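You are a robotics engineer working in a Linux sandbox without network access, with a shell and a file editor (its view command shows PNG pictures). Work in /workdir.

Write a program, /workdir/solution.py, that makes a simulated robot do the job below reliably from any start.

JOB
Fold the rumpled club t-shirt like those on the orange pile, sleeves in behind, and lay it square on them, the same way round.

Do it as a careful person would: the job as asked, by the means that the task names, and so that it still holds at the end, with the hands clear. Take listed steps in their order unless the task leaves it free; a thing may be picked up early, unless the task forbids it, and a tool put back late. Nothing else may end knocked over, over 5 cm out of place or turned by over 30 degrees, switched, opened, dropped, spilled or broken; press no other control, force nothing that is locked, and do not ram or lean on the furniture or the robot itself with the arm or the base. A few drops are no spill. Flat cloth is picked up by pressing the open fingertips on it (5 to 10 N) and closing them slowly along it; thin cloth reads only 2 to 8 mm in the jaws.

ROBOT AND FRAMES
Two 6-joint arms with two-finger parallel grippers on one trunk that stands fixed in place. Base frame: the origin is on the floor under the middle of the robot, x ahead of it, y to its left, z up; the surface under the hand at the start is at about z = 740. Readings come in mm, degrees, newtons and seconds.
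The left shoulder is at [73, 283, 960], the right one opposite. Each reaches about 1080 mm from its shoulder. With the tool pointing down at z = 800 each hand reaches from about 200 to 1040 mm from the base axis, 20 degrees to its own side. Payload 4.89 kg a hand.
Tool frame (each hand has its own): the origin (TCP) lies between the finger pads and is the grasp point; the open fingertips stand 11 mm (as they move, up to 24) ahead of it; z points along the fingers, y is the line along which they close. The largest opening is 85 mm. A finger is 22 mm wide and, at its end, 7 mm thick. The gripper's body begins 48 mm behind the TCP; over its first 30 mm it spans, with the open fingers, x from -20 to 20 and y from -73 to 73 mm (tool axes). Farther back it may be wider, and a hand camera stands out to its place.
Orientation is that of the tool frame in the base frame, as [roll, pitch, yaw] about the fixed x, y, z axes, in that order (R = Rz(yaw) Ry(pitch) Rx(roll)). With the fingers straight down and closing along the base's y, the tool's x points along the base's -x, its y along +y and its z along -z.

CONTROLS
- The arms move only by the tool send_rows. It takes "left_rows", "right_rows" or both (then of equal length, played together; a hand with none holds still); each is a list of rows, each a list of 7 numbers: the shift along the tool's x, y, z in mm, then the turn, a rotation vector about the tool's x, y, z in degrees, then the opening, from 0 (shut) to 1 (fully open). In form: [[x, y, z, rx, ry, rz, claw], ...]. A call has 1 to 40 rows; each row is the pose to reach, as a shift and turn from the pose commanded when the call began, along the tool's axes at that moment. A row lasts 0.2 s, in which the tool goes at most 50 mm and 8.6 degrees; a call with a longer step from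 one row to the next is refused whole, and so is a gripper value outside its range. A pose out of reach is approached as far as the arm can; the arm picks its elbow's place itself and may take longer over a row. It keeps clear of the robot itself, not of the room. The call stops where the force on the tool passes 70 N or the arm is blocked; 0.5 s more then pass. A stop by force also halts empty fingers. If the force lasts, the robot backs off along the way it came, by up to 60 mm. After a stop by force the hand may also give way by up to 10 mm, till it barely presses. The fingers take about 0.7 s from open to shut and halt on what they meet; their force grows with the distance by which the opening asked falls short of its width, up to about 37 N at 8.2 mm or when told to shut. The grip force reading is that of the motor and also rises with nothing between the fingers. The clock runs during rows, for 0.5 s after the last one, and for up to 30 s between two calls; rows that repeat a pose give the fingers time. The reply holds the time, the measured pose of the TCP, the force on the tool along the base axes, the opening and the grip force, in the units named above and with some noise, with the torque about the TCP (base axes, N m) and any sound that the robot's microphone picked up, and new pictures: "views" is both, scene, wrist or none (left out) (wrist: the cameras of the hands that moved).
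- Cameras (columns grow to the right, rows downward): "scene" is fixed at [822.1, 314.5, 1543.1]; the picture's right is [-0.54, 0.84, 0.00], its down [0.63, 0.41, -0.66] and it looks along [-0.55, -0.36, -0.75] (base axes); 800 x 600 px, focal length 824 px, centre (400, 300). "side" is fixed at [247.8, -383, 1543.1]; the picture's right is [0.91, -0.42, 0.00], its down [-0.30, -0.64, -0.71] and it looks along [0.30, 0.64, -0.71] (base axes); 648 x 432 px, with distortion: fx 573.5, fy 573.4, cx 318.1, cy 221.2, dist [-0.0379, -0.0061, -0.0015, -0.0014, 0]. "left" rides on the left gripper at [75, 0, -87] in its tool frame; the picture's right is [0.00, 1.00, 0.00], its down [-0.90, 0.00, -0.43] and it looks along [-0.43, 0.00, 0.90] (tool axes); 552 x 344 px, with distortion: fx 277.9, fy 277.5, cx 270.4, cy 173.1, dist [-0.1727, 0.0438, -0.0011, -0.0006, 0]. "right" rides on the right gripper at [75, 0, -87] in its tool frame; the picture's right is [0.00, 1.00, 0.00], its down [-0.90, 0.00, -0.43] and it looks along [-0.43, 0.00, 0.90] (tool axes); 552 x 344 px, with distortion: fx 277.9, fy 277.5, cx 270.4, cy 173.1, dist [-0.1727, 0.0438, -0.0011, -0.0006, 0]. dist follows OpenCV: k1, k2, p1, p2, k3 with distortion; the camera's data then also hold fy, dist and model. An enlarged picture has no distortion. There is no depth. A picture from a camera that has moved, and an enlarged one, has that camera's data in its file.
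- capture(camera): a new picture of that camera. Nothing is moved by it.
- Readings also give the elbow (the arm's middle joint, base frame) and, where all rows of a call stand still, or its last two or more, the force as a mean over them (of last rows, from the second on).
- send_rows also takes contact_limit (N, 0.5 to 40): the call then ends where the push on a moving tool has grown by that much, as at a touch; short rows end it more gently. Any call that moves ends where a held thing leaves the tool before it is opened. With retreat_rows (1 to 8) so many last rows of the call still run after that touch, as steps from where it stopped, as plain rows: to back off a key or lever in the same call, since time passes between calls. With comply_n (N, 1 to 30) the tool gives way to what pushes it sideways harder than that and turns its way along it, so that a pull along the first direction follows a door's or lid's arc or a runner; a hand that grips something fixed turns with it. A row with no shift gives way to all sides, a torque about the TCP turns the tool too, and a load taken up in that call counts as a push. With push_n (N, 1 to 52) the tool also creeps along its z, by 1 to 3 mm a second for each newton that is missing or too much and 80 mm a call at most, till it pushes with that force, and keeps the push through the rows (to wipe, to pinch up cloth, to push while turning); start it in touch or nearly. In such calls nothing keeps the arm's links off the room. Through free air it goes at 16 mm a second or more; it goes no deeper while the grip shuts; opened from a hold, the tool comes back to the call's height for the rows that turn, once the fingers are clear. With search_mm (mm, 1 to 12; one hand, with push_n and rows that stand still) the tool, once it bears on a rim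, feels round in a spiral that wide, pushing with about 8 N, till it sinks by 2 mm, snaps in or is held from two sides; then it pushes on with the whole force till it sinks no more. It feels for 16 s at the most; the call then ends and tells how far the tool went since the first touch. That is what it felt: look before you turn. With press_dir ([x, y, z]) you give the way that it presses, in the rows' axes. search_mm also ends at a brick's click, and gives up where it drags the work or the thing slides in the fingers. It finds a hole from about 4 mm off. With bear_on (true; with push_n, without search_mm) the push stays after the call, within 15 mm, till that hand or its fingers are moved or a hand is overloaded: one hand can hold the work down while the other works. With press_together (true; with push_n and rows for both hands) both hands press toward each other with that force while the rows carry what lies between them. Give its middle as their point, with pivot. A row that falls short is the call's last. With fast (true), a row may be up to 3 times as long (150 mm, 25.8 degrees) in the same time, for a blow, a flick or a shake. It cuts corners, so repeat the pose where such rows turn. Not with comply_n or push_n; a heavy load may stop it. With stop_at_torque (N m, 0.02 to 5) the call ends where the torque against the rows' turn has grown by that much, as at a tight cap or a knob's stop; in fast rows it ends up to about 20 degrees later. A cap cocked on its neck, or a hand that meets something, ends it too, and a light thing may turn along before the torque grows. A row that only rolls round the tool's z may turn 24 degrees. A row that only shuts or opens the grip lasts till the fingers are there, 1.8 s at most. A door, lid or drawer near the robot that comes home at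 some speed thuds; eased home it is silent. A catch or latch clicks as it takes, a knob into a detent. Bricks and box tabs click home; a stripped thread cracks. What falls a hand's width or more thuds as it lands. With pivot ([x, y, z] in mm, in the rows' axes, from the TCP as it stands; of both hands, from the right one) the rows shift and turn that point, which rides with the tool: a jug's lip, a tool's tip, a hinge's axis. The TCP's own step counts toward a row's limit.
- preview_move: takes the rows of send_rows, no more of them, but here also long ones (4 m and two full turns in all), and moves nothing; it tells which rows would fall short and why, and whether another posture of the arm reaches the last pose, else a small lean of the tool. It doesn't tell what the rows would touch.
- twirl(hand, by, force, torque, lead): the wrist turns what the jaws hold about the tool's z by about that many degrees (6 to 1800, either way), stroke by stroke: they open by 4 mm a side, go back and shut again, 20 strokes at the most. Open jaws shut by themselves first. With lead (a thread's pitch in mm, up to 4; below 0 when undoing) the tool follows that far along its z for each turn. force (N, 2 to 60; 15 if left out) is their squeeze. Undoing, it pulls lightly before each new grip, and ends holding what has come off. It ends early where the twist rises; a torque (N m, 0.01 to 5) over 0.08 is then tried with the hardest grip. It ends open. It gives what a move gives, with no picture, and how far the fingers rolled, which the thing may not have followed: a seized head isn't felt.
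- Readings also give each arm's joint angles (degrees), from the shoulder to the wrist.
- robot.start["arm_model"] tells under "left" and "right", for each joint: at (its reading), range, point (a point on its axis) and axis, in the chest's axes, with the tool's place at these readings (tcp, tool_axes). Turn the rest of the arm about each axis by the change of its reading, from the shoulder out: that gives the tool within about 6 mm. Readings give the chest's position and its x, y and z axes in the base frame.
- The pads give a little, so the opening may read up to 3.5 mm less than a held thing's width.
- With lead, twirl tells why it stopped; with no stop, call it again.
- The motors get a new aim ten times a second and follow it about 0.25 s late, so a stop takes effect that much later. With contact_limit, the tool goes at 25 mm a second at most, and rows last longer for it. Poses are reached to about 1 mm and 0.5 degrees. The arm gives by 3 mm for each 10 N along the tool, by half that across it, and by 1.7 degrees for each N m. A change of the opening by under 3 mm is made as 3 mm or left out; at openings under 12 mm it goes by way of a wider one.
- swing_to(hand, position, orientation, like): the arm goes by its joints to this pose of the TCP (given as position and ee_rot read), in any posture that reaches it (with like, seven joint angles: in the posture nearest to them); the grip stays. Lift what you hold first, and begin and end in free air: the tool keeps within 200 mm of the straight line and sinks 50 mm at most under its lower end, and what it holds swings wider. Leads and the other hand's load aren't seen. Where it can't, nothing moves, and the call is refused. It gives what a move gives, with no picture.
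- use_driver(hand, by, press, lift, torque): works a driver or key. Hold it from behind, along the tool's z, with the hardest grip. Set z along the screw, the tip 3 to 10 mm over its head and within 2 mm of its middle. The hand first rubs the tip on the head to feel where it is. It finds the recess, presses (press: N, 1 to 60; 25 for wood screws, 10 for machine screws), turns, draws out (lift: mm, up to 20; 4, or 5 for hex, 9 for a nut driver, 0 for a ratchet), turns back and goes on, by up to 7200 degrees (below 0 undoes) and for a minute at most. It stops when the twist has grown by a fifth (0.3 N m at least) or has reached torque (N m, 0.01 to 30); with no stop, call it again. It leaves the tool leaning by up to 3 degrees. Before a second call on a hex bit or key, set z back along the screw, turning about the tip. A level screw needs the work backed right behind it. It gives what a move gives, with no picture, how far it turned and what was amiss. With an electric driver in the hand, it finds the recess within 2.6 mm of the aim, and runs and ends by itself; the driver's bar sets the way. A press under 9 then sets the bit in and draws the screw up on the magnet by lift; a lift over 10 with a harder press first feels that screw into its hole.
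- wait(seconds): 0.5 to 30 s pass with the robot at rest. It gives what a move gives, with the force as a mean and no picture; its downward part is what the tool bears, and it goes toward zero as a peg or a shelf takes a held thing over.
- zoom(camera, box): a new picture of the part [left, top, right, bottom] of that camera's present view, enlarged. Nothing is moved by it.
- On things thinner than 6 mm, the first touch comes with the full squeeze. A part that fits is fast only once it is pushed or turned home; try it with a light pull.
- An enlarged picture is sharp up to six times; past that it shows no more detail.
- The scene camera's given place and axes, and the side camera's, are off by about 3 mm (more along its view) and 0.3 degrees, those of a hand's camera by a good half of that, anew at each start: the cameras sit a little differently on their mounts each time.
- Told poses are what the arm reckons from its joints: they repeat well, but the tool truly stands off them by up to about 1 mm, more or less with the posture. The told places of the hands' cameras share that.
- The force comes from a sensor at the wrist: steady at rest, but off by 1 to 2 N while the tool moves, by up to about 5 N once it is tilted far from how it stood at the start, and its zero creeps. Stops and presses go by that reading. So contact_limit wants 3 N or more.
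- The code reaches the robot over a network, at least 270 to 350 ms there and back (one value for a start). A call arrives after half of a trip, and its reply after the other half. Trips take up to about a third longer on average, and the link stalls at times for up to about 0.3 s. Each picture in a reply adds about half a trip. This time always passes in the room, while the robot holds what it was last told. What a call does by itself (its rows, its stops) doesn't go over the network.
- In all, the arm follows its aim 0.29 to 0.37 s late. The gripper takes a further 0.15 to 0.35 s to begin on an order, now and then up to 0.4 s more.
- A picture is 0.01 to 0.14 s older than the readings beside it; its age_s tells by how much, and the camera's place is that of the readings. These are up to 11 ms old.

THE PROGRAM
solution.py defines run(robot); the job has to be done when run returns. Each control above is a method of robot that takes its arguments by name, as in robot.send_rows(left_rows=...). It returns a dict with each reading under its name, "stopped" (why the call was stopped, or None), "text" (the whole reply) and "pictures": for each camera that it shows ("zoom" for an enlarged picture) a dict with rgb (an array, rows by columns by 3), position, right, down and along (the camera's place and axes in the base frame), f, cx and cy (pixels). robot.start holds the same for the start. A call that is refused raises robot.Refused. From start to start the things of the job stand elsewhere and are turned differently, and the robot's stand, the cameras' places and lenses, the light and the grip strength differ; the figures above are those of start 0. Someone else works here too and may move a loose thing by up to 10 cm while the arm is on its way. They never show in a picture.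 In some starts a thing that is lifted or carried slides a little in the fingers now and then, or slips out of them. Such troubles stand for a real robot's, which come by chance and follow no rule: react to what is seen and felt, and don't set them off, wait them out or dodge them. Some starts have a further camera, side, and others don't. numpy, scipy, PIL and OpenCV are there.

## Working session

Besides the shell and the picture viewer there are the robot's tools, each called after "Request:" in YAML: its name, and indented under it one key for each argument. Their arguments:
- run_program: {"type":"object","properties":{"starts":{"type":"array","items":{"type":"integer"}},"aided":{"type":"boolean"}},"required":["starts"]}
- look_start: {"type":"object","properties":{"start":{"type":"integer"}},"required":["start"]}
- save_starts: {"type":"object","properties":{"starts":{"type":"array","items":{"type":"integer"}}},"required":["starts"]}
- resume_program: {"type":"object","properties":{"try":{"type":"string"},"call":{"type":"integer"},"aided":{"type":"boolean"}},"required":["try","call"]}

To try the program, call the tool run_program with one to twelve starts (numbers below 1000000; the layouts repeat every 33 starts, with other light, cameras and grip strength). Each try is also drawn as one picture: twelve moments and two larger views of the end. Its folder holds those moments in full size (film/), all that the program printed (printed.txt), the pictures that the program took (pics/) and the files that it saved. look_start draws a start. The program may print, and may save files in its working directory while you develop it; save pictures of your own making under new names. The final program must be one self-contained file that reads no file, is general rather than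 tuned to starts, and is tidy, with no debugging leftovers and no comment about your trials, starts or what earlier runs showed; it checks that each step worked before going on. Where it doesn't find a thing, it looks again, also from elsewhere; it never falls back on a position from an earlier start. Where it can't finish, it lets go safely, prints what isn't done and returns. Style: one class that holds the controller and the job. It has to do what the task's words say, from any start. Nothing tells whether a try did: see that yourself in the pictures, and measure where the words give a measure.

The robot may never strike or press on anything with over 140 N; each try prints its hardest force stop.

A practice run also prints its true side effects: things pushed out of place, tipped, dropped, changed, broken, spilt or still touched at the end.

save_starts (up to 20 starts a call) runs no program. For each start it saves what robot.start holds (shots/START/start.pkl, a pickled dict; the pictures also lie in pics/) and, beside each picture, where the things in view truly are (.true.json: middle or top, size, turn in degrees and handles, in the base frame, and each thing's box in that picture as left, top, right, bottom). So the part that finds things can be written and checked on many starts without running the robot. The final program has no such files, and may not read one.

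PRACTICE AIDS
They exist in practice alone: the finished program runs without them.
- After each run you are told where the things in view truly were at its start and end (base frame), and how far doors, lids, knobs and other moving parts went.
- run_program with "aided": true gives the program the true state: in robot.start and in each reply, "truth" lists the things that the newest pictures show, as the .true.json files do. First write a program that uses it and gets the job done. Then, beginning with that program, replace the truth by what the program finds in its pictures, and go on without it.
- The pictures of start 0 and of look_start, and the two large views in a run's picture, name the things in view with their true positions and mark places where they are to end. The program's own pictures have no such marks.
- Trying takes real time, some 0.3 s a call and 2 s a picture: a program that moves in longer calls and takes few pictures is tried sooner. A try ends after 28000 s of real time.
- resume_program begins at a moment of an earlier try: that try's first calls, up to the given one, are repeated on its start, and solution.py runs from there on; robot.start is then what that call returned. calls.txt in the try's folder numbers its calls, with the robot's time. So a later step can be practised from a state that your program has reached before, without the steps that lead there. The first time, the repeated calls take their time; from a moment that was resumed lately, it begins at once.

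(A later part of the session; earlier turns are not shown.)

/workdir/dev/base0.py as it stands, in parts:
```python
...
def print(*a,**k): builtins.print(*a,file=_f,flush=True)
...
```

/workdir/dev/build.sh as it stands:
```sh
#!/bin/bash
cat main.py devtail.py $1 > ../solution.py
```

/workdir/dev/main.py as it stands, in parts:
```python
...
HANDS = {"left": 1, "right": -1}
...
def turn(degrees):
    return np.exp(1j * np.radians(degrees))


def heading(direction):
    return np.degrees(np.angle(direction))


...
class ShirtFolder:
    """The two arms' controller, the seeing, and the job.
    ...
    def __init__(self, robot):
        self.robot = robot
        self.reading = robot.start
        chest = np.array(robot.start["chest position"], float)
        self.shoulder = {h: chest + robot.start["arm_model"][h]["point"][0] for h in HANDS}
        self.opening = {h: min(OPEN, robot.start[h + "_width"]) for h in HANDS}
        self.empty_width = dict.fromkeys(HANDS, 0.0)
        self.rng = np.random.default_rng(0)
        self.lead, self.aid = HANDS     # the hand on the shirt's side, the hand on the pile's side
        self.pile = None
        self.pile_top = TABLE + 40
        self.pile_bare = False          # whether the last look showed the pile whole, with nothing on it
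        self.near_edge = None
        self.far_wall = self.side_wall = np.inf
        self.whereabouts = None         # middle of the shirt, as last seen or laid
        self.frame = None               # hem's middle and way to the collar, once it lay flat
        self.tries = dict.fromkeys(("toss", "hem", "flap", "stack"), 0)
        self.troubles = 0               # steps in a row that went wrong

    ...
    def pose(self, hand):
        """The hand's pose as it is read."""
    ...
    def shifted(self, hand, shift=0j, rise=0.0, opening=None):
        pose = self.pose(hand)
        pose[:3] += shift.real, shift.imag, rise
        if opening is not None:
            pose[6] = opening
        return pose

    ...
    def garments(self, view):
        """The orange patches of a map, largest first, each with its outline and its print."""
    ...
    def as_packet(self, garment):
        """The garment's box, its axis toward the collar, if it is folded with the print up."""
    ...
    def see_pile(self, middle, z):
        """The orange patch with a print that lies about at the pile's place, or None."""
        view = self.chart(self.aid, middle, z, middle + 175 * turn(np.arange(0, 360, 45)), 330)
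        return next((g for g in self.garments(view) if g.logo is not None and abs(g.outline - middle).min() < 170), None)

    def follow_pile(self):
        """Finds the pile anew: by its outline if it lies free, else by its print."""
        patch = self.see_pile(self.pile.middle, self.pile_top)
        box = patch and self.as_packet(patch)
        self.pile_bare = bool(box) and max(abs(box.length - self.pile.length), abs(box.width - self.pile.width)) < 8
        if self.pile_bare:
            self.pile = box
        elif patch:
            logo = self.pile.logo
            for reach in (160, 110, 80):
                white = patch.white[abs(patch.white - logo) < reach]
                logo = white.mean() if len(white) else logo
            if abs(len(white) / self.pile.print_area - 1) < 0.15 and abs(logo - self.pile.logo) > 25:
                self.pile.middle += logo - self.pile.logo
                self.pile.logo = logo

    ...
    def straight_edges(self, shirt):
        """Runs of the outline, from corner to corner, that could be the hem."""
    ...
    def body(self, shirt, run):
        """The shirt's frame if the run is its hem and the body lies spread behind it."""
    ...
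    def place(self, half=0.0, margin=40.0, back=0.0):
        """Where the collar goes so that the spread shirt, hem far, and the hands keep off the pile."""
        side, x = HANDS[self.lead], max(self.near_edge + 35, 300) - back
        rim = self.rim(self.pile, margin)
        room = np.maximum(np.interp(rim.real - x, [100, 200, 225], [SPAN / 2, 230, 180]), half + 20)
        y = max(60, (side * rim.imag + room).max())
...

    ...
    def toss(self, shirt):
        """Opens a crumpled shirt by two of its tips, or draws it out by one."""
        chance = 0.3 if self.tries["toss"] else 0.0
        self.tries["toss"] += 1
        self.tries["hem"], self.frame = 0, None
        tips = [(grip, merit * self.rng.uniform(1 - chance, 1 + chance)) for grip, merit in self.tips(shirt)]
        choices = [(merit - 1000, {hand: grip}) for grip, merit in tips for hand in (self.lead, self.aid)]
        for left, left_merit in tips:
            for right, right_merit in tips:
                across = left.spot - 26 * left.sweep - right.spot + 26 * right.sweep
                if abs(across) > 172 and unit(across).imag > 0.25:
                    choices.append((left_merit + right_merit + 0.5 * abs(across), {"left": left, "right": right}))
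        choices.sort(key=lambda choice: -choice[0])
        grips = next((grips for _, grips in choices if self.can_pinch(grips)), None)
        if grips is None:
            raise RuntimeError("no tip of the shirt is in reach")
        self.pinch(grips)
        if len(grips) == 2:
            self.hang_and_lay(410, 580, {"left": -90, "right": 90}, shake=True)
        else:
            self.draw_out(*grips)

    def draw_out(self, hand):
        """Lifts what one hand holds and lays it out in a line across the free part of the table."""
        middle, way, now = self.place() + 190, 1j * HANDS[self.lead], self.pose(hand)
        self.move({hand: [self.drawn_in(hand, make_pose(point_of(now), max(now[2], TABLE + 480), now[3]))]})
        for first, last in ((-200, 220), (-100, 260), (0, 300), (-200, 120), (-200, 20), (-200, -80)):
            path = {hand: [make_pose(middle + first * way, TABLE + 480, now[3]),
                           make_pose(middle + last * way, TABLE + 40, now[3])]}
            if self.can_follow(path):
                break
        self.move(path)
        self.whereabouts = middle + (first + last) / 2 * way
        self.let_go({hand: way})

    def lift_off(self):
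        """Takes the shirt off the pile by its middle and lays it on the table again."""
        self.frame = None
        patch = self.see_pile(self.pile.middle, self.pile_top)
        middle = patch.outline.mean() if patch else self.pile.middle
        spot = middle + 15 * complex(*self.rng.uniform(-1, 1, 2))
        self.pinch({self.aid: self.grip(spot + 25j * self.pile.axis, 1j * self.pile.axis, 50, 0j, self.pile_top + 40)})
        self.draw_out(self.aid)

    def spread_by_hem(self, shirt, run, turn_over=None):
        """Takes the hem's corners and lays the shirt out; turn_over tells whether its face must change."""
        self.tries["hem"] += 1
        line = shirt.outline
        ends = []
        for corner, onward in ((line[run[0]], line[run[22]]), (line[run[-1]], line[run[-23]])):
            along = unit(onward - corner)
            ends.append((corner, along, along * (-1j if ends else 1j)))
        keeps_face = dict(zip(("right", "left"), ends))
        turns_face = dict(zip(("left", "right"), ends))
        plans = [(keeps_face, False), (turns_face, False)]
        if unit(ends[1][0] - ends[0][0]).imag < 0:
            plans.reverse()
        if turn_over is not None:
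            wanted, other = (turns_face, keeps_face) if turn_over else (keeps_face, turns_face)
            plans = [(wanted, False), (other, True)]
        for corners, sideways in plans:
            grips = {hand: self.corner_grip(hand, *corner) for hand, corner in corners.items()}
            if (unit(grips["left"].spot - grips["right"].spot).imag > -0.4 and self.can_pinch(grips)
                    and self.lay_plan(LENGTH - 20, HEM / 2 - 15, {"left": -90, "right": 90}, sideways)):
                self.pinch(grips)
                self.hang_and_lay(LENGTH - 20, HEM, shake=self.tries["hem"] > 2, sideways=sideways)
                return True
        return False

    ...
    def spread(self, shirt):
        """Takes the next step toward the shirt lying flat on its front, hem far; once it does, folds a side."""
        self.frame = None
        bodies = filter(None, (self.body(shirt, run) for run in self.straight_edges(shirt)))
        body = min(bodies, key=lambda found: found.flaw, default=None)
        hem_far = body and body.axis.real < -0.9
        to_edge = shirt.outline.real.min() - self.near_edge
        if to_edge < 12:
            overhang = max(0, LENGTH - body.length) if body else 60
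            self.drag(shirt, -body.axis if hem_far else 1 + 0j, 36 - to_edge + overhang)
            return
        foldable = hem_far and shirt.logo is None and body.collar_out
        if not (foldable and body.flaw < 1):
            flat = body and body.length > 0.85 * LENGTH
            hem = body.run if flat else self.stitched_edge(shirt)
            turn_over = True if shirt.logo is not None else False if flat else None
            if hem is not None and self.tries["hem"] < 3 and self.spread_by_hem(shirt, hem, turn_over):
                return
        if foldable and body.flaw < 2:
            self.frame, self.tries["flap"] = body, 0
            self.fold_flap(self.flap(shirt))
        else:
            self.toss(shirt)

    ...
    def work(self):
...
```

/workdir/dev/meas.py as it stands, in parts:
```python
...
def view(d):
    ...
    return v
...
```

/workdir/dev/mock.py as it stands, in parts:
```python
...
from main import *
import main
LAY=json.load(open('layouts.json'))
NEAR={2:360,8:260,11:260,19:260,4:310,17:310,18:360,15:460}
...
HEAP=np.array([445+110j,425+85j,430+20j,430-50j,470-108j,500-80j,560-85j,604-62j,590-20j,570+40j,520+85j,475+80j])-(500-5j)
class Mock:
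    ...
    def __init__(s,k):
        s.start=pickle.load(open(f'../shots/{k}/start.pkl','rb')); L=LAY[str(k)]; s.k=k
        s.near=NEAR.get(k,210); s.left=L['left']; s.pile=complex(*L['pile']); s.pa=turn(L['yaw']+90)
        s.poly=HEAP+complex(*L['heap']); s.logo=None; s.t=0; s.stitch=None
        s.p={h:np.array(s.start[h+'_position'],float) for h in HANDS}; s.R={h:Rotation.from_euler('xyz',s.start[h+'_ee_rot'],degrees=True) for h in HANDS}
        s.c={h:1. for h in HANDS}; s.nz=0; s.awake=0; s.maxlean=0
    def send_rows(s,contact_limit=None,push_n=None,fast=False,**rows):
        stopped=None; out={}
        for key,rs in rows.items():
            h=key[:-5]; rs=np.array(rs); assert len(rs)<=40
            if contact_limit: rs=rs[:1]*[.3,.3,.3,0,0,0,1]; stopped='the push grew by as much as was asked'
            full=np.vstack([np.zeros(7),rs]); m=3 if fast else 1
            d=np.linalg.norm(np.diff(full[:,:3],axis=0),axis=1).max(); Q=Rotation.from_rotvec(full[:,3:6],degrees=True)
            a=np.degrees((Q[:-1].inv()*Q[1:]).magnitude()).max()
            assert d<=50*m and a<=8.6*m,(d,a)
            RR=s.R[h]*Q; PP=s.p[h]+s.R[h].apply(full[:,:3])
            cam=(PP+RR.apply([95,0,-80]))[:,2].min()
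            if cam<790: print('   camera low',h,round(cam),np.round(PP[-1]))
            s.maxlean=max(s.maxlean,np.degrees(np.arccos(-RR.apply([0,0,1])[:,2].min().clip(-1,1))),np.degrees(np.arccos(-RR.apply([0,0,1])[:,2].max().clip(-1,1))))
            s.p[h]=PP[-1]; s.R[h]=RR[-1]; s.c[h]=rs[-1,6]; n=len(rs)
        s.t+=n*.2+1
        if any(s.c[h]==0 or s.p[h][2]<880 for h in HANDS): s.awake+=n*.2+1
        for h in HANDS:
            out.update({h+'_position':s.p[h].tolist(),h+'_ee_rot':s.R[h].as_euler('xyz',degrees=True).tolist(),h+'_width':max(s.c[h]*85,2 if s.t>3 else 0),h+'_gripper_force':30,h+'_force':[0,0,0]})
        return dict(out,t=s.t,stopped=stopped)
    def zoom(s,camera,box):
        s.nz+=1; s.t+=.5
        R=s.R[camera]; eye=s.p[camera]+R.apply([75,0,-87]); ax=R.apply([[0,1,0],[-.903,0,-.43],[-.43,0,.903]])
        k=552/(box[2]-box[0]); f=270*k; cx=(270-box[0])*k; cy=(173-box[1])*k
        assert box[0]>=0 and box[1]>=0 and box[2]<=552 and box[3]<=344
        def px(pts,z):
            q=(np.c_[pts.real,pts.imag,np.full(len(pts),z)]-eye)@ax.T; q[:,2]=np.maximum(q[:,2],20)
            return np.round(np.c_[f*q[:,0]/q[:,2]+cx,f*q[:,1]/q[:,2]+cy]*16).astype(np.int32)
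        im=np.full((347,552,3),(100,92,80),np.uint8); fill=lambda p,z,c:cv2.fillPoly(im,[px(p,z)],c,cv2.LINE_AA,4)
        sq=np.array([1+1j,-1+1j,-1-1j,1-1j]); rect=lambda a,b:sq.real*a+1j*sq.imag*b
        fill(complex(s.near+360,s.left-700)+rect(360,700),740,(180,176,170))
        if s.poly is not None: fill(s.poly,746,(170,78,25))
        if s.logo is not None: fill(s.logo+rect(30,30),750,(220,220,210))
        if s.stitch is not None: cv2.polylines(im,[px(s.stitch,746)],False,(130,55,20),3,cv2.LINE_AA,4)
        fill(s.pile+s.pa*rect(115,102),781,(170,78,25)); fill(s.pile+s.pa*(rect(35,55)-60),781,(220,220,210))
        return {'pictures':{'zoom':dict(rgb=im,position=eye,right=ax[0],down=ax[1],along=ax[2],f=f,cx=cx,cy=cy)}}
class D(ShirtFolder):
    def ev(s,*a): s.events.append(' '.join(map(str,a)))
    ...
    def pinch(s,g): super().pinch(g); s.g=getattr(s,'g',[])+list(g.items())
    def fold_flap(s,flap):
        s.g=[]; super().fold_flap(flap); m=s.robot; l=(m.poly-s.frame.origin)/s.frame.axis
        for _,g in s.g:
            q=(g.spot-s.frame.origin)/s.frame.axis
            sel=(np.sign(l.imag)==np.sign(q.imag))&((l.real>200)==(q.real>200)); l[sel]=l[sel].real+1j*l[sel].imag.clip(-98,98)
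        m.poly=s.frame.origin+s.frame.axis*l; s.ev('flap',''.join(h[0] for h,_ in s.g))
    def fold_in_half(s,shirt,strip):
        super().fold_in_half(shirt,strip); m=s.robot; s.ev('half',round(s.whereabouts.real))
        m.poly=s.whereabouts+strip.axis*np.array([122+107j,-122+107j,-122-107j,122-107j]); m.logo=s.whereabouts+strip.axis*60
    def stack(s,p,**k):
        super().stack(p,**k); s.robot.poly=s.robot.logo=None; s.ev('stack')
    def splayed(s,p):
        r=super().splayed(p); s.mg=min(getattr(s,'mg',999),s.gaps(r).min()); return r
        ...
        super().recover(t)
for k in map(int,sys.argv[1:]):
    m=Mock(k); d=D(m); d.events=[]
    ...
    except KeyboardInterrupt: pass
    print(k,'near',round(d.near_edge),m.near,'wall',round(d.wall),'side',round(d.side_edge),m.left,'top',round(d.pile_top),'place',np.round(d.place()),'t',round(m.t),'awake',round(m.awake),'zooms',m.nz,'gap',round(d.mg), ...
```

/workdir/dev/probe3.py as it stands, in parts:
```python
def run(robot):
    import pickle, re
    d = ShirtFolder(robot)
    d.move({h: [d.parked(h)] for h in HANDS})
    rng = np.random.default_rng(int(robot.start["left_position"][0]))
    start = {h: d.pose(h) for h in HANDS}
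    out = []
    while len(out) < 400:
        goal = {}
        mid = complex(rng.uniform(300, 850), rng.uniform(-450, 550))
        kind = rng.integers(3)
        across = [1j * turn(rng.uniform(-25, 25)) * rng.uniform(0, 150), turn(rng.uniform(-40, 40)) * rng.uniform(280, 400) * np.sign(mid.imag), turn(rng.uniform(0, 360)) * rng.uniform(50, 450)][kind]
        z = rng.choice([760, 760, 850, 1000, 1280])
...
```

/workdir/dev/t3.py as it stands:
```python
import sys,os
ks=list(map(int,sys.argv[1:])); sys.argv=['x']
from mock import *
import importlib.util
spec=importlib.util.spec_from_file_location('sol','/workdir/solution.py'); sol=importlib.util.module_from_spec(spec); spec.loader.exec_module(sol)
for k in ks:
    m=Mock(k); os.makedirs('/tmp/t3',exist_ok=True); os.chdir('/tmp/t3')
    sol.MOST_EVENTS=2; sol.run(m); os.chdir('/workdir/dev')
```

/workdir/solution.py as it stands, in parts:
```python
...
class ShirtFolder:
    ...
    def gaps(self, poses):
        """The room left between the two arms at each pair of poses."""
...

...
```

```bash
cd /workdir/dev; python3 - <<'E'
s=open('main.py').read()
def rep(a,b,n=1):
    global s
    assert s.count(a)==n,(s.count(a),a)
    s=s.replace(a,b)
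rep('''        return next((g for g in self.garments(view) if g.logo is not None and abs(g.outline - middle).min() < 170), None)
''','''        patches = [g for g in self.garments(view) if g.logo is not None and abs(g.outline - middle).min() < 170]
        return min(patches, key=lambda g: abs(g.logo - middle), default=None)
''')
rep('''        middle, way, now = self.place() + 190, 1j * HANDS[self.lead], self.pose(hand)
''','''        self.tries["hem"], self.frame = 0, None
        middle, way, now = self.place() + 190, 1j * HANDS[self.lead], self.pose(hand)
''')
rep('''        self.frame = None
        patch = self.see_pile''','''        patch = self.see_pile''')
rep('''            self.frame, self.tries["flap"] = body, 0
''','''            self.frame, self.tries["hem"], self.tries["flap"] = body, 0, 0
''')
open('main.py','w').write(s)

s=open('mock.py').read()
rep("import main\n","import main,main_v2,os\n")
rep("if contact_limit: rs=","if contact_limit==8: rs=rs[:4]; stopped='the push grew by as much as was asked'\n            if contact_limit==3.5: rs=")
rep("s.maxlean=0\n","s.maxlean=0; s.top=781; s.off=0; s.np=0; s.G=main_v2.ShirtFolder(s)\n")
rep("    def zoom(s,camera,box):",'''    def preview_move(s,**rows):
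        s.t+=.4; s.np+=1; n=len(next(iter(rows.values()))); P={}
        for h in HANDS:
            rs=np.array(rows.get(h+'_rows',np.zeros((n,7)))); assert len(rs)<=40
            assert np.linalg.norm(np.diff(np.vstack([np.zeros(7),rs])[:,:3],axis=0),axis=1).sum()<4000
            RR=s.R[h]*Rotation.from_rotvec(rs[:,3:6],degrees=True); PP=s.p[h]+s.R[h].apply(rs[:,:3]); up=RR.apply([0,0,-1])
            lean=turn(heading(up[:,0]+1j*up[:,1]))*np.degrees(np.arccos(up[:,2].clip(-1,1)))
            P[h]=np.c_[PP-24*up,np.zeros(n),lean.real,lean.imag,np.zeros(n)]
        return {'text':'every row is in reach' if s.G.gaps(P).min()>30 else 'would fall short: other arm'}
    def zoom(s,camera,box):''')
rep("fill(s.pile+s.pa*rect(115,102),781,(170,78,25)); fill(s.pile+s.pa*(rect(35,55)-60),781,(220,220,210))",
    "fill(s.pile+s.pa*rect(115,102),781,(170,78,25)); fill(s.pile+s.off+s.pa*rect(115,102),s.top,(170,78,25)); fill(s.pile+s.off+s.pa*(rect(35,55)-60),s.top,(220,220,210))")
rep("s.robot.poly=s.robot.logo=None; s.ev('stack')","m=s.robot; m.poly=m.logo=None; s.ev('stack'); m.top=805; m.off=40j if os.environ.get('FAIL') and s.tries['stack']==1 else 0")
i=s.index("    def splayed"); j=s.index("for k in map")
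s=s[:i]+'''    def draw_out(s,hand):
        super().draw_out(hand); m=s.robot; m.poly=HEAP+s.whereabouts; m.top=781; m.off=0; m.logo=m.stitch=None; s.ev('draw',hand[0],np.round(s.whereabouts))
    def recover(s):
        s.ev('TROUBLE',sys.exc_info()[1]); s.n=getattr(s,'n',0)+1
        if s.n>1: print(''.join(traceback.format_exc(limit=-2))); raise KeyboardInterrupt
        super().recover()
'''+s[j:]
i=s.index("    print(k,'near'")
s=s[:i]+"    print(k,'place',np.round(d.place()),'t',round(m.t),'previews',m.np,'lean',round(m.maxlean),d.events,flush=True)\n"
rep("s.ev('flap',''.join(h[0] for h,_ in s.g))","s.ev('flap',''.join(h[0] for h,_ in s.g),round(abs(s.g[-1][1].lean)))")
open('mock.py','w').write(s)
E
(for g in "0 1 2 3 4 5 6 7 8 9" "10 11 12 13 14 15 16 17 18 19"; do FAIL=1 python3 mock.py $g > m_$(echo $g | cut -c1-2 | tr -d ' ').txt 2>&1 & done; wait); cat m_0.txt m_10.txt | grep -v "The shirt lies" | cut -c1-250
```

```text
Not done: the shirt is not folded neatly on the pile (time ran out).
0 place (300+134j) t 1519 previews 396 lean 30 ['toss 730', 'hem 787', 'flap lr 3', 'flap lr 3', 'half 666', 'toss 730', 'hem 787', 'flap lr 3', 'flap lr 3', 'half 666', 'toss 730', 'hem 787', 'flap lr 3', 'flap lr 3', 'half 666', 'toss 730', 'hem 78
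Not done: the shirt is not folded neatly on the pile (time ran out).
1 place (300+60j) t 1533 previews 396 lean 30 ['toss 730', 'hem 787', 'flap lr 3', 'flap lr 3', 'half 666', 'toss 730', 'hem 787', 'flap lr 3', 'flap lr 3', 'half 666', 'toss 730', 'hem 787', 'flap lr 3', 'flap lr 3', 'half 666', 'toss 730', 'hem 787
Not done: the shirt is not folded neatly on the pile (time ran out).
2 place (392+234j) t 1526 previews 421 lean 35 ['toss 822', 'hem 879', 'flap lr 3', 'flap lr 15', 'half 758', 'toss 822', 'hem 879', 'flap lr 3', 'flap lr 15', 'half 758', 'toss 822', 'hem 879', 'flap lr 3', 'flap lr 15', 'half 758', 'toss 822', 'hem
Not done: the shirt is not folded neatly on the pile (time ran out).
3 place (300+60j) t 1504 previews 385 lean 30 ['toss 730', 'hem 787', 'flap lr 3', 'flap lr 3', 'half 666', 'toss 730', 'hem 787', 'flap lr 3', 'flap lr 3', 'half 666', 'toss 730', 'hem 787', 'flap lr 3', 'flap lr 3', 'half 666', 'toss 730', 'hem 787
4 place (341+60j) t 470 previews 127 lean 35 ['toss 771', 'hem 828', 'flap lr 3', 'flap lr 15', 'half 708', 'stack', 'draw r (531+70j)', 'toss 771', 'hem 828', 'flap lr 3', 'flap lr 15', 'half 708', 'stack']
Not done: the shirt is not folded neatly on the pile (time ran out).
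5 place (300+60j) t 1530 previews 396 lean 30 ['toss 730', 'hem 787', 'flap lr 3', 'flap lr 3', 'half 666', 'toss 730', 'hem 787', 'flap lr 3', 'flap lr 3', 'half 666', 'toss 730', 'hem 787', 'flap lr 3', 'flap lr 3', 'half 666', 'toss 730', 'hem 787
Not done: the shirt is not folded neatly on the pile (time ran out).
6 place (300+60j) t 1533 previews 396 lean 30 ['toss 730', 'hem 787', 'flap lr 3', 'flap lr 3', 'half 666', 'toss 730', 'hem 787', 'flap lr 3', 'flap lr 3', 'half 666', 'toss 730', 'hem 787', 'flap lr 3', 'flap lr 3', 'half 666', 'toss 730', 'hem 787
Not done: the shirt is not folded neatly on the pile (time ran out).
7 place (300+60j) t 1515 previews 378 lean 30 ['toss 730', 'hem 787', 'flap lr 3', 'flap lr 3', 'half 666', 'toss 730', 'hem 787', 'flap lr 3', 'flap lr 3', 'half 666', 'toss 730', 'hem 787', 'flap lr 3', 'flap lr 3', 'half 666', 'toss 730', 'hem 787
Not done: the shirt is not folded neatly on the pile (time ran out).
8 place (300+118j) t 1530 previews 396 lean 30 ['toss 730', 'hem 787', 'flap lr 3', 'flap lr 3', 'half 666', 'toss 730', 'hem 787', 'flap lr 3', 'flap lr 3', 'half 666', 'toss 730', 'hem 787', 'flap lr 3', 'flap lr 3', 'half 666', 'toss 730', 'hem 78
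Not done: the shirt is not folded neatly on the pile (time ran out).
9 place (300+130j) t 1532 previews 396 lean 30 ['toss 730', 'hem 787', 'flap lr 3', 'flap lr 3', 'half 666', 'toss 730', 'hem 787', 'flap lr 3', 'flap lr 3', 'half 666', 'toss 730', 'hem 787', 'flap lr 3', 'flap lr 3', 'half 666', 'toss 730', 'hem 78
Not done: the shirt is not folded neatly on the pile (time ran out).
10 place (300+198j) t 1509 previews 403 lean 30 ['toss 730', 'hem 787', 'flap lr 3', 'flap lr 15', 'half 666', 'toss 730', 'hem 787', 'flap lr 3', 'flap lr 15', 'half 666', 'toss 730', 'hem 787', 'flap lr 3', 'flap lr 15', 'half 666', 'toss 730', 'he
Not done: the shirt is not folded neatly on the pile (time ran out).
11 place (300+60j) t 1534 previews 396 lean 30 ['toss 730', 'hem 787', 'flap lr 3', 'flap lr 3', 'half 666', 'toss 730', 'hem 787', 'flap lr 3', 'flap lr 3', 'half 666', 'toss 730', 'hem 787', 'flap lr 3', 'flap lr 3', 'half 666', 'toss 730', 'hem 78
Not done: the shirt is not folded neatly on the pile (time ran out).
12 place (300+111j) t 1521 previews 396 lean 30 ['toss 730', 'hem 787', 'flap lr 3', 'flap lr 3', 'half 666', 'toss 730', 'hem 787', 'flap lr 3', 'flap lr 3', 'half 666', 'toss 730', 'hem 787', 'flap lr 3', 'flap lr 3', 'half 666', 'toss 730', 'hem 7
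Not done: the shirt is not folded neatly on the pile (time ran out).
13 place (300+150j) t 1526 previews 457 lean 30 ['toss 730', 'hem 787', 'flap lr 3', 'flap lr 15', 'half 666', 'toss 730', 'hem 787', 'flap lr 3', 'flap lr 15', 'half 666', 'toss 730', 'hem 787', 'flap lr 3', 'flap lr 15', 'half 666', 'toss 730', 'he
Not done: the shirt is not folded neatly on the pile (time ran out).
14 place (300+60j) t 1531 previews 396 lean 30 ['toss 730', 'hem 787', 'flap lr 3', 'flap lr 3', 'half 666', 'toss 730', 'hem 787', 'flap lr 3', 'flap lr 3', 'half 666', 'toss 730', 'hem 787', 'flap lr 3', 'flap lr 3', 'half 666', 'toss 730', 'hem 78
Not done: the shirt is not folded neatly on the pile (time ran out).
15 place (493+366j) t 1513 previews 416 lean 35 ['toss 893', 'hem 920', 'drag 60', 'flap lr 3', 'flap ll 3', 'half 771', 'toss 913', 'hem 920', 'drag 60', 'flap lr 3', 'flap ll 3', 'half 771', 'toss 913', 'hem 920', 'drag 60', 'flap lr 3', 'flap ll 3
16 place (300+125j) t 461 previews 112 lean 30 ['toss 730', 'hem 787', 'flap lr 3', 'flap lr 3', 'half 666', 'stack', 'draw r (490+85j)', 'toss 730', 'hem 787', 'flap lr 3', 'flap lr 3', 'half 666', 'stack']
Not done: the shirt is not folded neatly on the pile (time ran out).
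17 place (341+140j) t 1529 previews 466 lean 35 ['toss 771', 'hem 828', 'flap lr 3', 'flap lr 15', 'half 707', 'toss 771', 'hem 828', 'flap lr 3', 'flap lr 15', 'half 707', 'toss 771', 'hem 828', 'flap lr 3', 'flap lr 15', 'half 707', 'toss 771', 'he
Not done: the shirt is not folded neatly on the pile (time ran out).
18 place (394+402j) t 1513 previews 409 lean 35 ['toss 824', 'hem 881', 'flap lr 3', 'flap ll 3', 'half 720', 'toss 824', 'hem 881', 'flap lr 3', 'flap ll 3', 'half 720', 'toss 824', 'hem 881', 'flap lr 3', 'flap ll 3', 'half 720', 'toss 824', 'hem 8
Not done: the shirt is not folded neatly on the pile (time ran out).
19 place (300+102j) t 1530 previews 396 lean 30 ['toss 730', 'hem 787', 'flap lr 3', 'flap lr 3', 'half 666', 'toss 730', 'hem 787', 'flap lr 3', 'flap lr 3', 'half 666', 'toss 730', 'hem 787', 'flap lr 3', 'flap lr 3', 'half 666', 'toss 730', 'hem 7
```

```bash
cd /workdir/dev; sed -i 's/122+107j,-122+107j,-122-107j,122-107j/118+97j,-118+97j,-118-97j,118-97j/' mock.py
cat > devtail.py <<'E'


class Dev(ShirtFolder):
    def __init__(self, robot):
        super().__init__(robot)
        self.logf = open("log.txt", "w")
        self.n = 0
        self.truth = {}
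        self.events = []
        outer = self

        class Wrap:
            Refused = robot.Refused
            start = robot.start

            def send_rows(s, **k):
                outer.calls += 1
                return robot.send_rows(**k)

            def preview_move(s, **k):
                outer.calls += 1
                r = robot.preview_move(**k)
                if "fall short" in r["text"]:
                    outer.log("   preview", r["text"].replace("\n", " ")[:260])
                return r

            def zoom(s, **k):
                outer.calls += 1
                r = robot.zoom(**k)
                tr = r.get("truth")
                if tr:
                    things = tr["things"] if isinstance(tr, dict) else tr
                    outer.truth = things
                return r
        self.calls = 0
        self.robot = Wrap()
        self.tag = None

    def log(self, *a):
        print(f"[{self.calls} {self.reading['t']:.0f}]", *a, file=self.logf, flush=True)

    def ev(self, *a):
        self.events.append(" ".join(map(str, a)))
        self.log("EVENT", *a)

    def play(self, rows, **options):
        try:
            super().play(rows, **options)
        finally:
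            r = self.reading
            self.log("  play", len(next(iter(rows.values()))), options or "", (r.get("stopped") or "")[:60],
                     *[f"| {h[0]} {np.round(self.pose(h)[:6]).astype(int).tolist()} w{r[h + '_width']:.1f} g{r[h + '_gripper_force']:.0f} F{np.round(r[h + '_force']).astype(int).tolist()}" for h in rows])

    def keep(self, view, tag, z=None):
        import pickle
        self.n += 1
        cv2.imwrite(f"v{self.n:02d}_{tag}.png", view.image[..., ::-1])
        pickle.dump(dict(corner=view.corner, eye=view.eye, seen=np.packbits(view.seen), shape=view.seen.shape, truth=self.truth, z=z,
                         pile=self.pile, frame=self.frame, near=self.near_edge, top=self.pile_top), open(f"v{self.n:02d}_{tag}.pkl", "wb"))

    def chart(self, hand, middle, z, region=None, half=520):
        self.last_view = super().chart(hand, middle, z, region, half)
        if self.tag:
            self.keep(self.last_view, self.tag, z)
        return self.last_view

    def brief(self):
        return [{k: v for k, v in t.items() if k not in ("box", "corners", "size", "tilt")} for t in self.truth]

    def follow_pile(self):
        super().follow_pile()
        box = self.pile
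        self.log("pile", self.pile_bare, np.round(box.middle, 1), round(heading(box.axis), 1), round(box.length), round(box.width), box.print_area, round(self.pile_top, 1),
                 [(t["centre"], t.get("yaw")) for t in self.truth if t["name"].startswith("folded")])

    def measure_pile(self, middle):
        self.tag = "pile"
        ok = super().measure_pile(middle)
        self.tag = None
        return ok

    def print_height(self, middle, z):
        h = super().print_height(middle, z)
        self.log("print height", h)
        return h

    def look(self):
        shirt = super().look()
        self.keep(self.last_view, "shirt")
        self.log("LOOK", self.n, shirt and (int(shirt.area), shirt.whole, shirt.logo), [t for t in self.brief() if not t["name"].startswith("folded")])
        if shirt:
            bodies = [b for b in (self.body(shirt, run) for run in self.straight_edges(shirt)) if b]
            b = min(bodies, key=lambda b: b.flaw, default=None)
            p = self.as_packet(shirt)
            self.log("  body", b and (round(float(b.flaw), 2), round(b.length), round(heading(b.axis)), bool(b.collar_out)), "packet", p and (round(p.length), round(p.width), round(p.sticks_out)),
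                     "edge", round(shirt.outline.real.min() - self.near_edge))
        return shirt

    def lies_square(self):
        self.tag = "end"
        r = super().lies_square()
        self.tag = None
        self.ev("square", bool(r))
        self.log("END", r, self.brief())
        return r

    def recover(self):
        import sys
        self.ev("TROUBLE", sys.exc_info()[1])
        super().recover()

    def advance(self):
        if len(self.events) >= MOST_EVENTS or sum(e.startswith("TROUBLE") for e in self.events) > 4:
            self.look()
            raise KeyboardInterrupt
        return super().advance()


def traced(name):
    def method(self, *a, **k):
        self.ev(name)
        return getattr(ShirtFolder, name)(self, *a, **k)
    setattr(Dev, name, method)


for _name in ("toss", "spread_by_hem", "drag", "fold_flap", "fold_in_half", "stack", "draw_out", "lift_off"):
    traced(_name)
MOST_EVENTS = 15
KEYS = {0:(529,328),1:(590,268),2:(548,456),3:(607,138),4:(630,282),5:(526,192),6:(530,309),7:(542,321),8:(535,166),9:(502,451),10:(455,387),11:(536,164),12:(578,276),13:(590,251),14:(532,386),15:(456,469),16:(659,319),17:(601,428),18:(495,548),19:(622,249)}
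Runner = Dev


def run(robot):
    p = robot.start["left_position"]
    d = Runner(robot)
    d.k = min(KEYS, key=lambda k: abs(KEYS[k][0]-p[0]) + abs(KEYS[k][1]-p[1]))
    try:
        d.work()
    except KeyboardInterrupt:
        pass
    finally:
        print(d.k, " ".join(e.replace("spread_by_", "").replace("fold_", "") for e in d.events))
E
cat > var.py <<'E'


class Stress(Dev):
    done = False

    def lies_square(self):
        r = super().lies_square()
        if self.k == 12 and not self.done:
            self.done = True
            return False
        return r

    def check_hold(self, hands):
        high = self.pose("left")[2] > 1000 and len(hands) == 2
        if not self.done and high and ((self.k == 14 and self.tries["hem"] == 1) or (self.k == 19 and self.tries["stack"] == 1)):
            self.done = True
            hand = "left" if self.k == 14 else "right"
            self.play({hand: [self.shifted(hand, opening=30)] * 6})
        super().check_hold(hands)

    def spread_by_hem(self, shirt, run, turn_over=None):
        if self.k == 16 and not self.done:
            self.done, turn_over = True, False
        return super().spread_by_hem(shirt, run, turn_over)


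Runner = Stress
E
./build.sh var.py; (for g in "0 2 4 10" "15 17 18 3"; do FAIL=1 python3 mock.py $g > m_$(echo $g | cut -c1-2 | tr -d ' ').txt 2>&1 & done; wait); cat m_0.txt m_15.txt | grep -v "The shirt lies" | cut -c1-280; sed -i 's/MOST_EVENTS=2/MOST_EVENTS=3/' t3.py; python3 t3.py 0 2>&1 | tail -3
```

```text
0 place (300+134j) t 459 previews 116 lean 30 ['toss 730', 'hem 787', 'flap lr 3', 'flap lr 3', 'half 666', 'stack', 'draw r (490+94j)', 'toss 730', 'hem 787', 'flap lr 3', 'flap lr 3', 'half 666', 'stack']
2 place (392+234j) t 468 previews 118 lean 35 ['toss 822', 'hem 879', 'flap lr 3', 'flap lr 15', 'half 758', 'stack', 'draw r (582+194j)', 'toss 822', 'hem 879', 'flap lr 3', 'flap lr 15', 'half 758', 'stack']
4 place (341+60j) t 470 previews 127 lean 35 ['toss 771', 'hem 828', 'flap lr 3', 'flap lr 15', 'half 708', 'stack', 'draw r (531+70j)', 'toss 771', 'hem 828', 'flap lr 3', 'flap lr 15', 'half 708', 'stack']
10 place (300+198j) t 463 previews 117 lean 30 ['toss 730', 'hem 787', 'flap lr 3', 'flap lr 15', 'half 666', 'stack', 'draw r (490+108j)', 'toss 730', 'hem 787', 'flap lr 3', 'flap lr 15', 'half 666', 'stack']
15 place (493+366j) t 551 previews 142 lean 35 ['toss 893', 'hem 920', 'drag 60', 'flap lr 3', 'flap ll 3', 'half 771', 'stack', 'draw r (683+276j)', 'toss 883', 'hem 920', 'drag 60', 'flap lr 3', 'flap ll 3', 'half 771', 'stack']
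17 place (341+140j) t 468 previews 130 lean 35 ['toss 771', 'hem 828', 'flap lr 3', 'flap lr 15', 'half 707', 'stack', 'draw r (531+100j)', 'toss 771', 'hem 828', 'flap lr 3', 'flap lr 15', 'half 707', 'stack']
18 place (394+402j) t 504 previews 127 lean 35 ['toss 824', 'hem 881', 'flap lr 3', 'flap ll 3', 'half 720', 'stack', 'draw r (584+312j)', 'toss 824', 'hem 881', 'flap lr 3', 'flap ll 3', 'half 720', 'stack']
3 place (300+60j) t 467 previews 111 lean 30 ['toss 730', 'hem 787', 'flap lr 3', 'flap lr 3', 'half 666', 'stack', 'draw r (490+70j)', 'toss 730', 'hem 787', 'flap lr 3', 'flap lr 3', 'half 666', 'stack']
0 toss toss toss
```

Request:
run_program:
  starts: [2,4,5,6,9,10,12,14,15,16,18,19]
  aided: true

```text
start 2: the program ran to its end; ended at 251 s after 209 calls; force stops 0; side effects: none; picture: runs/014_start2/film.png
truly, at the start (base frame, mm): orange t-shirt middle [665.0, 166.0, 770.0], its own corners (two of the hem, then the upper outer ends) [[584.0, 167.0, 742.0], [661.0, 135.0, 745.0], [674.0, 80.0, 741.0], [589.0, 239.0, 741.0]], the middle of its top edge [766.0, 166.0, 749.0], 18% lying open; folded orange t-shirt middle [682.0, -155.0, 771.0], turned -85.0 degrees; folded orange t-shirt middle [694.0, -147.0, 750.0], turned -87.0 degrees
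truly, at the end (base frame, mm): orange t-shirt middle [674.0, -156.0, 796.0], its own corners (two of the hem, then the upper outer ends) [[761.0, -131.0, 803.0], [806.0, -178.0, 787.0], [671.0, -129.0, 815.0], [649.0, -105.0, 801.0]], the middle of its top edge [797.0, -165.0, 791.0], 25% lying open; folded orange t-shirt middle [682.0, -155.0, 771.0], turned -85.0 degrees; folded orange t-shirt middle [694.0, -147.0, 750.0], turned -87.0 degrees
The shirt lies folded on the pile.
2 toss hem flap flap in_half stack square True

start 4: the program ran to its end; ended at 474 s after 362 calls; force stops 0; side effects: none; picture: runs/014_start4/film.png
truly, at the start (base frame, mm): orange t-shirt middle [645.0, 58.0, 770.0], its own corners (two of the hem, then the upper outer ends) [[579.0, 104.0, 742.0], [624.0, 35.0, 745.0], [604.0, -18.0, 741.0], [623.0, 161.0, 741.0]], the middle of its top edge [729.0, 1.0, 749.0], 18% lying open; folded orange t-shirt middle [527.0, -395.0, 771.0], turned -82.0 degrees; folded orange t-shirt middle [539.0, -384.0, 750.0], turned -85.0 degrees
truly, at the end (base frame, mm): orange t-shirt middle [701.0, -40.0, 757.0], its own corners (two of the hem, then the upper outer ends) [[755.0, 63.0, 776.0], [492.0, 75.0, 753.0], [748.0, 177.0, 742.0], [720.0, -164.0, 775.0]], the middle of its top edge [699.0, -72.0, 750.0], 26% lying open; folded orange t-shirt middle [527.0, -395.0, 771.0], turned -82.0 degrees; folded orange t-shirt middle [539.0, -384.0, 750.0], turned -85.0 degrees
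Trying again: the controller broke the call off; the robot may have moved.
Trying again: the right hand holds no cloth.
4 toss hem flap flap in_half stack TROUBLE the controller broke the call off; the robot may have moved toss TROUBLE the right hand holds no cloth toss draw_out toss hem toss toss

start 5: the program ran to its end; ended at 248 s after 207 calls; force stops 0; side effects: none; picture: runs/014_start5/film.png
truly, at the start (base frame, mm): orange t-shirt middle [471.0, -42.0, 770.0], its own corners (two of the hem, then the upper outer ends) [[394.0, -23.0, 742.0], [460.0, -71.0, 745.0], [460.0, -128.0, 741.0], [415.0, 46.0, 741.0]], the middle of its top edge [570.0, -66.0, 749.0], 18% lying open; folded orange t-shirt middle [442.0, -366.0, 771.0], turned -94.0 degrees; folded orange t-shirt middle [451.0, -367.0, 750.0], turned -97.0 degrees
truly, at the end (base frame, mm): orange t-shirt middle [443.0, -363.0, 795.0], its own corners (two of the hem, then the upper outer ends) [[530.0, -350.0, 806.0], [566.0, -428.0, 784.0], [465.0, -311.0, 812.0], [444.0, -338.0, 793.0]], the middle of its top edge [559.0, -383.0, 788.0], 26% lying open; folded orange t-shirt middle [442.0, -366.0, 771.0], turned -94.0 degrees; folded orange t-shirt middle [451.0, -367.0, 750.0], turned -97.0 degrees
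The shirt lies folded on the pile.
5 toss hem flap flap in_half stack square True

start 6: the program ran to its end; ended at 255 s after 206 calls; force stops 0; side effects: none; picture: runs/014_start6/film.png
truly, at the start (base frame, mm): orange t-shirt middle [510.0, 107.0, 770.0], its own corners (two of the hem, then the upper outer ends) [[430.0, 115.0, 742.0], [503.0, 76.0, 745.0], [511.0, 20.0, 741.0], [441.0, 186.0, 741.0]], the middle of its top edge [611.0, 98.0, 749.0], 17% lying open; folded orange t-shirt middle [550.0, -370.0, 771.0], turned -80.0 degrees; folded orange t-shirt middle [561.0, -358.0, 750.0], turned -83.0 degrees
truly, at the end (base frame, mm): orange t-shirt middle [539.0, -366.0, 796.0], its own corners (two of the hem, then the upper outer ends) [[647.0, -316.0, 793.0], [672.0, -379.0, 786.0], [576.0, -299.0, 810.0], [531.0, -364.0, 791.0]], the middle of its top edge [654.0, -341.0, 793.0], 25% lying open; folded orange t-shirt middle [550.0, -370.0, 771.0], turned -80.0 degrees; folded orange t-shirt middle [561.0, -358.0, 750.0], turned -83.0 degrees
The shirt lies folded on the pile.
6 toss hem flap flap in_half stack square True

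start 9: the program ran to its end; ended at 262 s after 207 calls; force stops 0; side effects: none; picture: runs/014_start9/film.png
truly, at the start (base frame, mm): orange t-shirt middle [523.0, 169.0, 770.0], its own corners (two of the hem, then the upper outer ends) [[445.0, 186.0, 742.0], [513.0, 139.0, 745.0], [515.0, 83.0, 741.0], [464.0, 255.0, 741.0]], the middle of its top edge [623.0, 148.0, 749.0], 18% lying open; folded orange t-shirt middle [559.0, -252.0, 771.0], turned -58.0 degrees; folded orange t-shirt middle [565.0, -244.0, 750.0], turned -61.0 degrees
truly, at the end (base frame, mm): orange t-shirt middle [554.0, -249.0, 796.0], its own corners (two of the hem, then the upper outer ends) [[625.0, -169.0, 790.0], [680.0, -241.0, 790.0], [542.0, -211.0, 804.0], [599.0, -263.0, 789.0]], the middle of its top edge [658.0, -193.0, 795.0], 27% lying open; folded orange t-shirt middle [559.0, -253.0, 771.0], turned -58.0 degrees; folded orange t-shirt middle [565.0, -244.0, 750.0], turned -61.0 degrees
The shirt lies folded on the pile.
9 toss hem flap flap in_half stack square True

start 10: the program ran to its end; ended at 612 s after 478 calls; force stops 0; side effects: none; picture: runs/014_start10/film.png
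truly, at the start (base frame, mm): orange t-shirt middle [630.0, 278.0, 770.0], its own corners (two of the hem, then the upper outer ends) [[551.0, 289.0, 742.0], [623.0, 248.0, 745.0], [629.0, 191.0, 741.0], [565.0, 360.0, 741.0]], the middle of its top edge [731.0, 265.0, 749.0], 17% lying open; folded orange t-shirt middle [566.0, -214.0, 771.0], turned -93.0 degrees; folded orange t-shirt middle [575.0, -214.0, 750.0], turned -96.0 degrees
truly, at the end (base frame, mm): orange t-shirt middle [727.0, 222.0, 752.0], its own corners (two of the hem, then the upper outer ends) [[752.0, 511.0, 756.0], [543.0, 354.0, 750.0], [721.0, 125.0, 764.0], [746.0, 199.0, 746.0]], the middle of its top edge [740.0, 2.0, 752.0], 38% lying open; folded orange t-shirt middle [566.0, -214.0, 771.0], turned -93.0 degrees; folded orange t-shirt middle [575.0, -214.0, 750.0], turned -96.0 degrees
Trying again: stopped in row 6 (left hand): the arm was blocked (arm near the other arm); the commanded pose is now the measured one.
Trying again: stopped in row 1 (right hand): the held thing left the tool; the commanded pose is now the measured one.
10 toss toss toss toss toss toss hem flap TROUBLE stopped in row 6 (left hand): the arm was blocked (arm near the other arm); the commanded pose is now the measured one flap toss toss toss toss TROUBLE stopped in row 1 (right hand): the held thing left the tool; the commanded pose is now the measured one

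start 12: the program ran to its end; ended at 605 s after 466 calls; force stops 0; side effects: none; picture: runs/014_start12/film.png
truly, at the start (base frame, mm): orange t-shirt middle [429.0, 67.0, 770.0], its own corners (two of the hem, then the upper outer ends) [[366.0, 118.0, 742.0], [407.0, 45.0, 745.0], [383.0, -6.0, 741.0], [414.0, 171.0, 741.0]], the middle of its top edge [509.0, 5.0, 749.0], 18% lying open; folded orange t-shirt middle [541.0, -295.0, 771.0], turned -88.0 degrees; folded orange t-shirt middle [550.0, -289.0, 750.0], turned -91.0 degrees
truly, at the end (base frame, mm): orange t-shirt middle [626.0, 98.0, 746.0], its own corners (two of the hem, then the upper outer ends) [[743.0, 393.0, 753.0], [528.0, 158.0, 761.0], [736.0, -157.0, 751.0], [431.0, 229.0, 747.0]], the middle of its top edge [521.0, -39.0, 742.0], 57% lying open; folded orange t-shirt middle [541.0, -294.0, 771.0], turned -88.0 degrees; folded orange t-shirt middle [550.0, -289.0, 750.0], turned -91.0 degrees
12 toss hem flap flap in_half stack square True lift_off draw_out toss toss toss toss hem hem toss

start 14: the program ran to its end; ended at 577 s after 436 calls; force stops 0; side effects: none; picture: runs/014_start14/film.png
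truly, at the start (base frame, mm): orange t-shirt middle [614.0, 192.0, 770.0], its own corners (two of the hem, then the upper outer ends) [[542.0, 227.0, 742.0], [598.0, 166.0, 745.0], [586.0, 110.0, 741.0], [577.0, 290.0, 741.0]], the middle of its top edge [707.0, 149.0, 749.0], 18% lying open; folded orange t-shirt middle [671.0, -288.0, 771.0], turned -95.0 degrees; folded orange t-shirt middle [680.0, -290.0, 750.0], turned -97.0 degrees
truly, at the end (base frame, mm): orange t-shirt middle [643.0, 145.0, 746.0], its own corners (two of the hem, then the upper outer ends) [[522.0, -62.0, 743.0], [357.0, 209.0, 750.0], [672.0, 291.0, 741.0], [821.0, -50.0, 754.0]], the middle of its top edge [821.0, 237.0, 754.0], 82% lying open; folded orange t-shirt middle [671.0, -288.0, 771.0], turned -95.0 degrees; folded orange t-shirt middle [680.0, -290.0, 750.0], turned -97.0 degrees
Trying again: the left hand holds no cloth.
14 toss hem TROUBLE the left hand holds no cloth draw_out toss hem hem toss hem toss toss hem hem toss hem

start 15: the program ran to its end; ended at 531 s after 401 calls; force stops 0; side effects: none; picture: runs/014_start15/film.png
truly, at the start (base frame, mm): orange t-shirt middle [771.0, 313.0, 770.0], its own corners (two of the hem, then the upper outer ends) [[691.0, 304.0, 742.0], [771.0, 283.0, 745.0], [791.0, 230.0, 741.0], [686.0, 376.0, 741.0]], the middle of its top edge [872.0, 327.0, 749.0], 18% lying open; folded orange t-shirt middle [696.0, -17.0, 771.0], turned -66.0 degrees; folded orange t-shirt middle [704.0, -8.0, 750.0], turned -68.0 degrees
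truly, at the end (base frame, mm): orange t-shirt middle [668.0, 311.0, 763.0], its own corners (two of the hem, then the upper outer ends) [[639.0, 192.0, 742.0], [646.0, 122.0, 742.0], [764.0, 287.0, 745.0], [674.0, 382.0, 776.0]], the middle of its top edge [724.0, 440.0, 743.0], 25% lying open; folded orange t-shirt middle [696.0, -17.0, 771.0], turned -66.0 degrees; folded orange t-shirt middle [704.0, -8.0, 750.0], turned -68.0 degrees
Trying again: the left hand holds no cloth.
15 toss draw_out toss draw_out toss toss hem drag flap flap TROUBLE the left hand holds no cloth flap in_half stack square False lift_off draw_out

start 16: the program ran to its end; ended at 550 s after 421 calls; force stops 0; side effects: none; picture: runs/014_start16/film.png
truly, at the start (base frame, mm): orange t-shirt middle [542.0, -8.0, 770.0], its own corners (two of the hem, then the upper outer ends) [[471.0, 32.0, 742.0], [523.0, -33.0, 745.0], [508.0, -87.0, 741.0], [510.0, 93.0, 741.0]], the middle of its top edge [631.0, -56.0, 749.0], 17% lying open; folded orange t-shirt middle [361.0, -287.0, 771.0], turned -90.0 degrees; folded orange t-shirt middle [370.0, -284.0, 750.0], turned -93.0 degrees
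truly, at the end (base frame, mm): orange t-shirt middle [349.0, -292.0, 796.0], its own corners (two of the hem, then the upper outer ends) [[480.0, -232.0, 783.0], [447.0, -344.0, 801.0], [329.0, -344.0, 790.0], [358.0, -306.0, 792.0]], the middle of its top edge [466.0, -299.0, 790.0], 26% lying open; folded orange t-shirt middle [361.0, -287.0, 771.0], turned -90.0 degrees; folded orange t-shirt middle [370.0, -284.0, 750.0], turned -93.0 degrees
The shirt lies folded on the pile.
16 toss hem toss toss toss toss hem hem hem flap flap in_half stack square True

start 18: the program ran to its end; ended at 490 s after 388 calls; force stops 0; side effects: none; picture: runs/014_start18/film.png
truly, at the start (base frame, mm): orange t-shirt middle [640.0, 340.0, 770.0], its own corners (two of the hem, then the upper outer ends) [[566.0, 371.0, 742.0], [625.0, 312.0, 745.0], [616.0, 257.0, 741.0], [598.0, 436.0, 741.0]], the middle of its top edge [735.0, 301.0, 749.0], 18% lying open; folded orange t-shirt middle [704.0, 29.0, 771.0], turned -66.0 degrees; folded orange t-shirt middle [711.0, 37.0, 750.0], turned -68.0 degrees
truly, at the end (base frame, mm): orange t-shirt middle [744.0, 515.0, 748.0], its own corners (two of the hem, then the upper outer ends) [[814.0, 209.0, 748.0], [586.0, 368.0, 742.0], [629.0, 722.0, 752.0], [649.0, 505.0, 761.0]], the middle of its top edge [808.0, 719.0, 766.0], 54% lying open; folded orange t-shirt middle [704.0, 29.0, 771.0], turned -66.0 degrees; folded orange t-shirt middle [711.0, 37.0, 750.0], turned -68.0 degrees
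Trying again: the left hand holds no cloth.
18 toss hem flap flap TROUBLE the left hand holds no cloth flap in_half stack square False lift_off draw_out toss toss draw_out toss

start 19: the program ran to its end; ended at 603 s after 454 calls; force stops 0; side effects: none; picture: runs/014_start19/film.png
truly, at the start (base frame, mm): orange t-shirt middle [608.0, 35.0, 770.0], its own corners (two of the hem, then the upper outer ends) [[529.0, 45.0, 742.0], [601.0, 5.0, 745.0], [607.0, -51.0, 741.0], [542.0, 116.0, 741.0]], the middle of its top edge [709.0, 23.0, 749.0], 18% lying open; folded orange t-shirt middle [445.0, -349.0, 771.0], turned -107.0 degrees; folded orange t-shirt middle [455.0, -349.0, 750.0], turned -110.0 degrees
truly, at the end (base frame, mm): orange t-shirt middle [608.0, 27.0, 748.0], its own corners (two of the hem, then the upper outer ends) [[507.0, 275.0, 743.0], [330.0, -11.0, 742.0], [651.0, -80.0, 744.0], [820.0, 146.0, 749.0]], the middle of its top edge [752.0, -127.0, 742.0], 73% lying open; folded orange t-shirt middle [445.0, -349.0, 771.0], turned -107.0 degrees; folded orange t-shirt middle [455.0, -349.0, 750.0], turned -110.0 degrees
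Trying again: the right hand holds no cloth.
19 toss hem hem hem flap flap in_half stack TROUBLE the right hand holds no cloth draw_out toss toss toss toss hem
```

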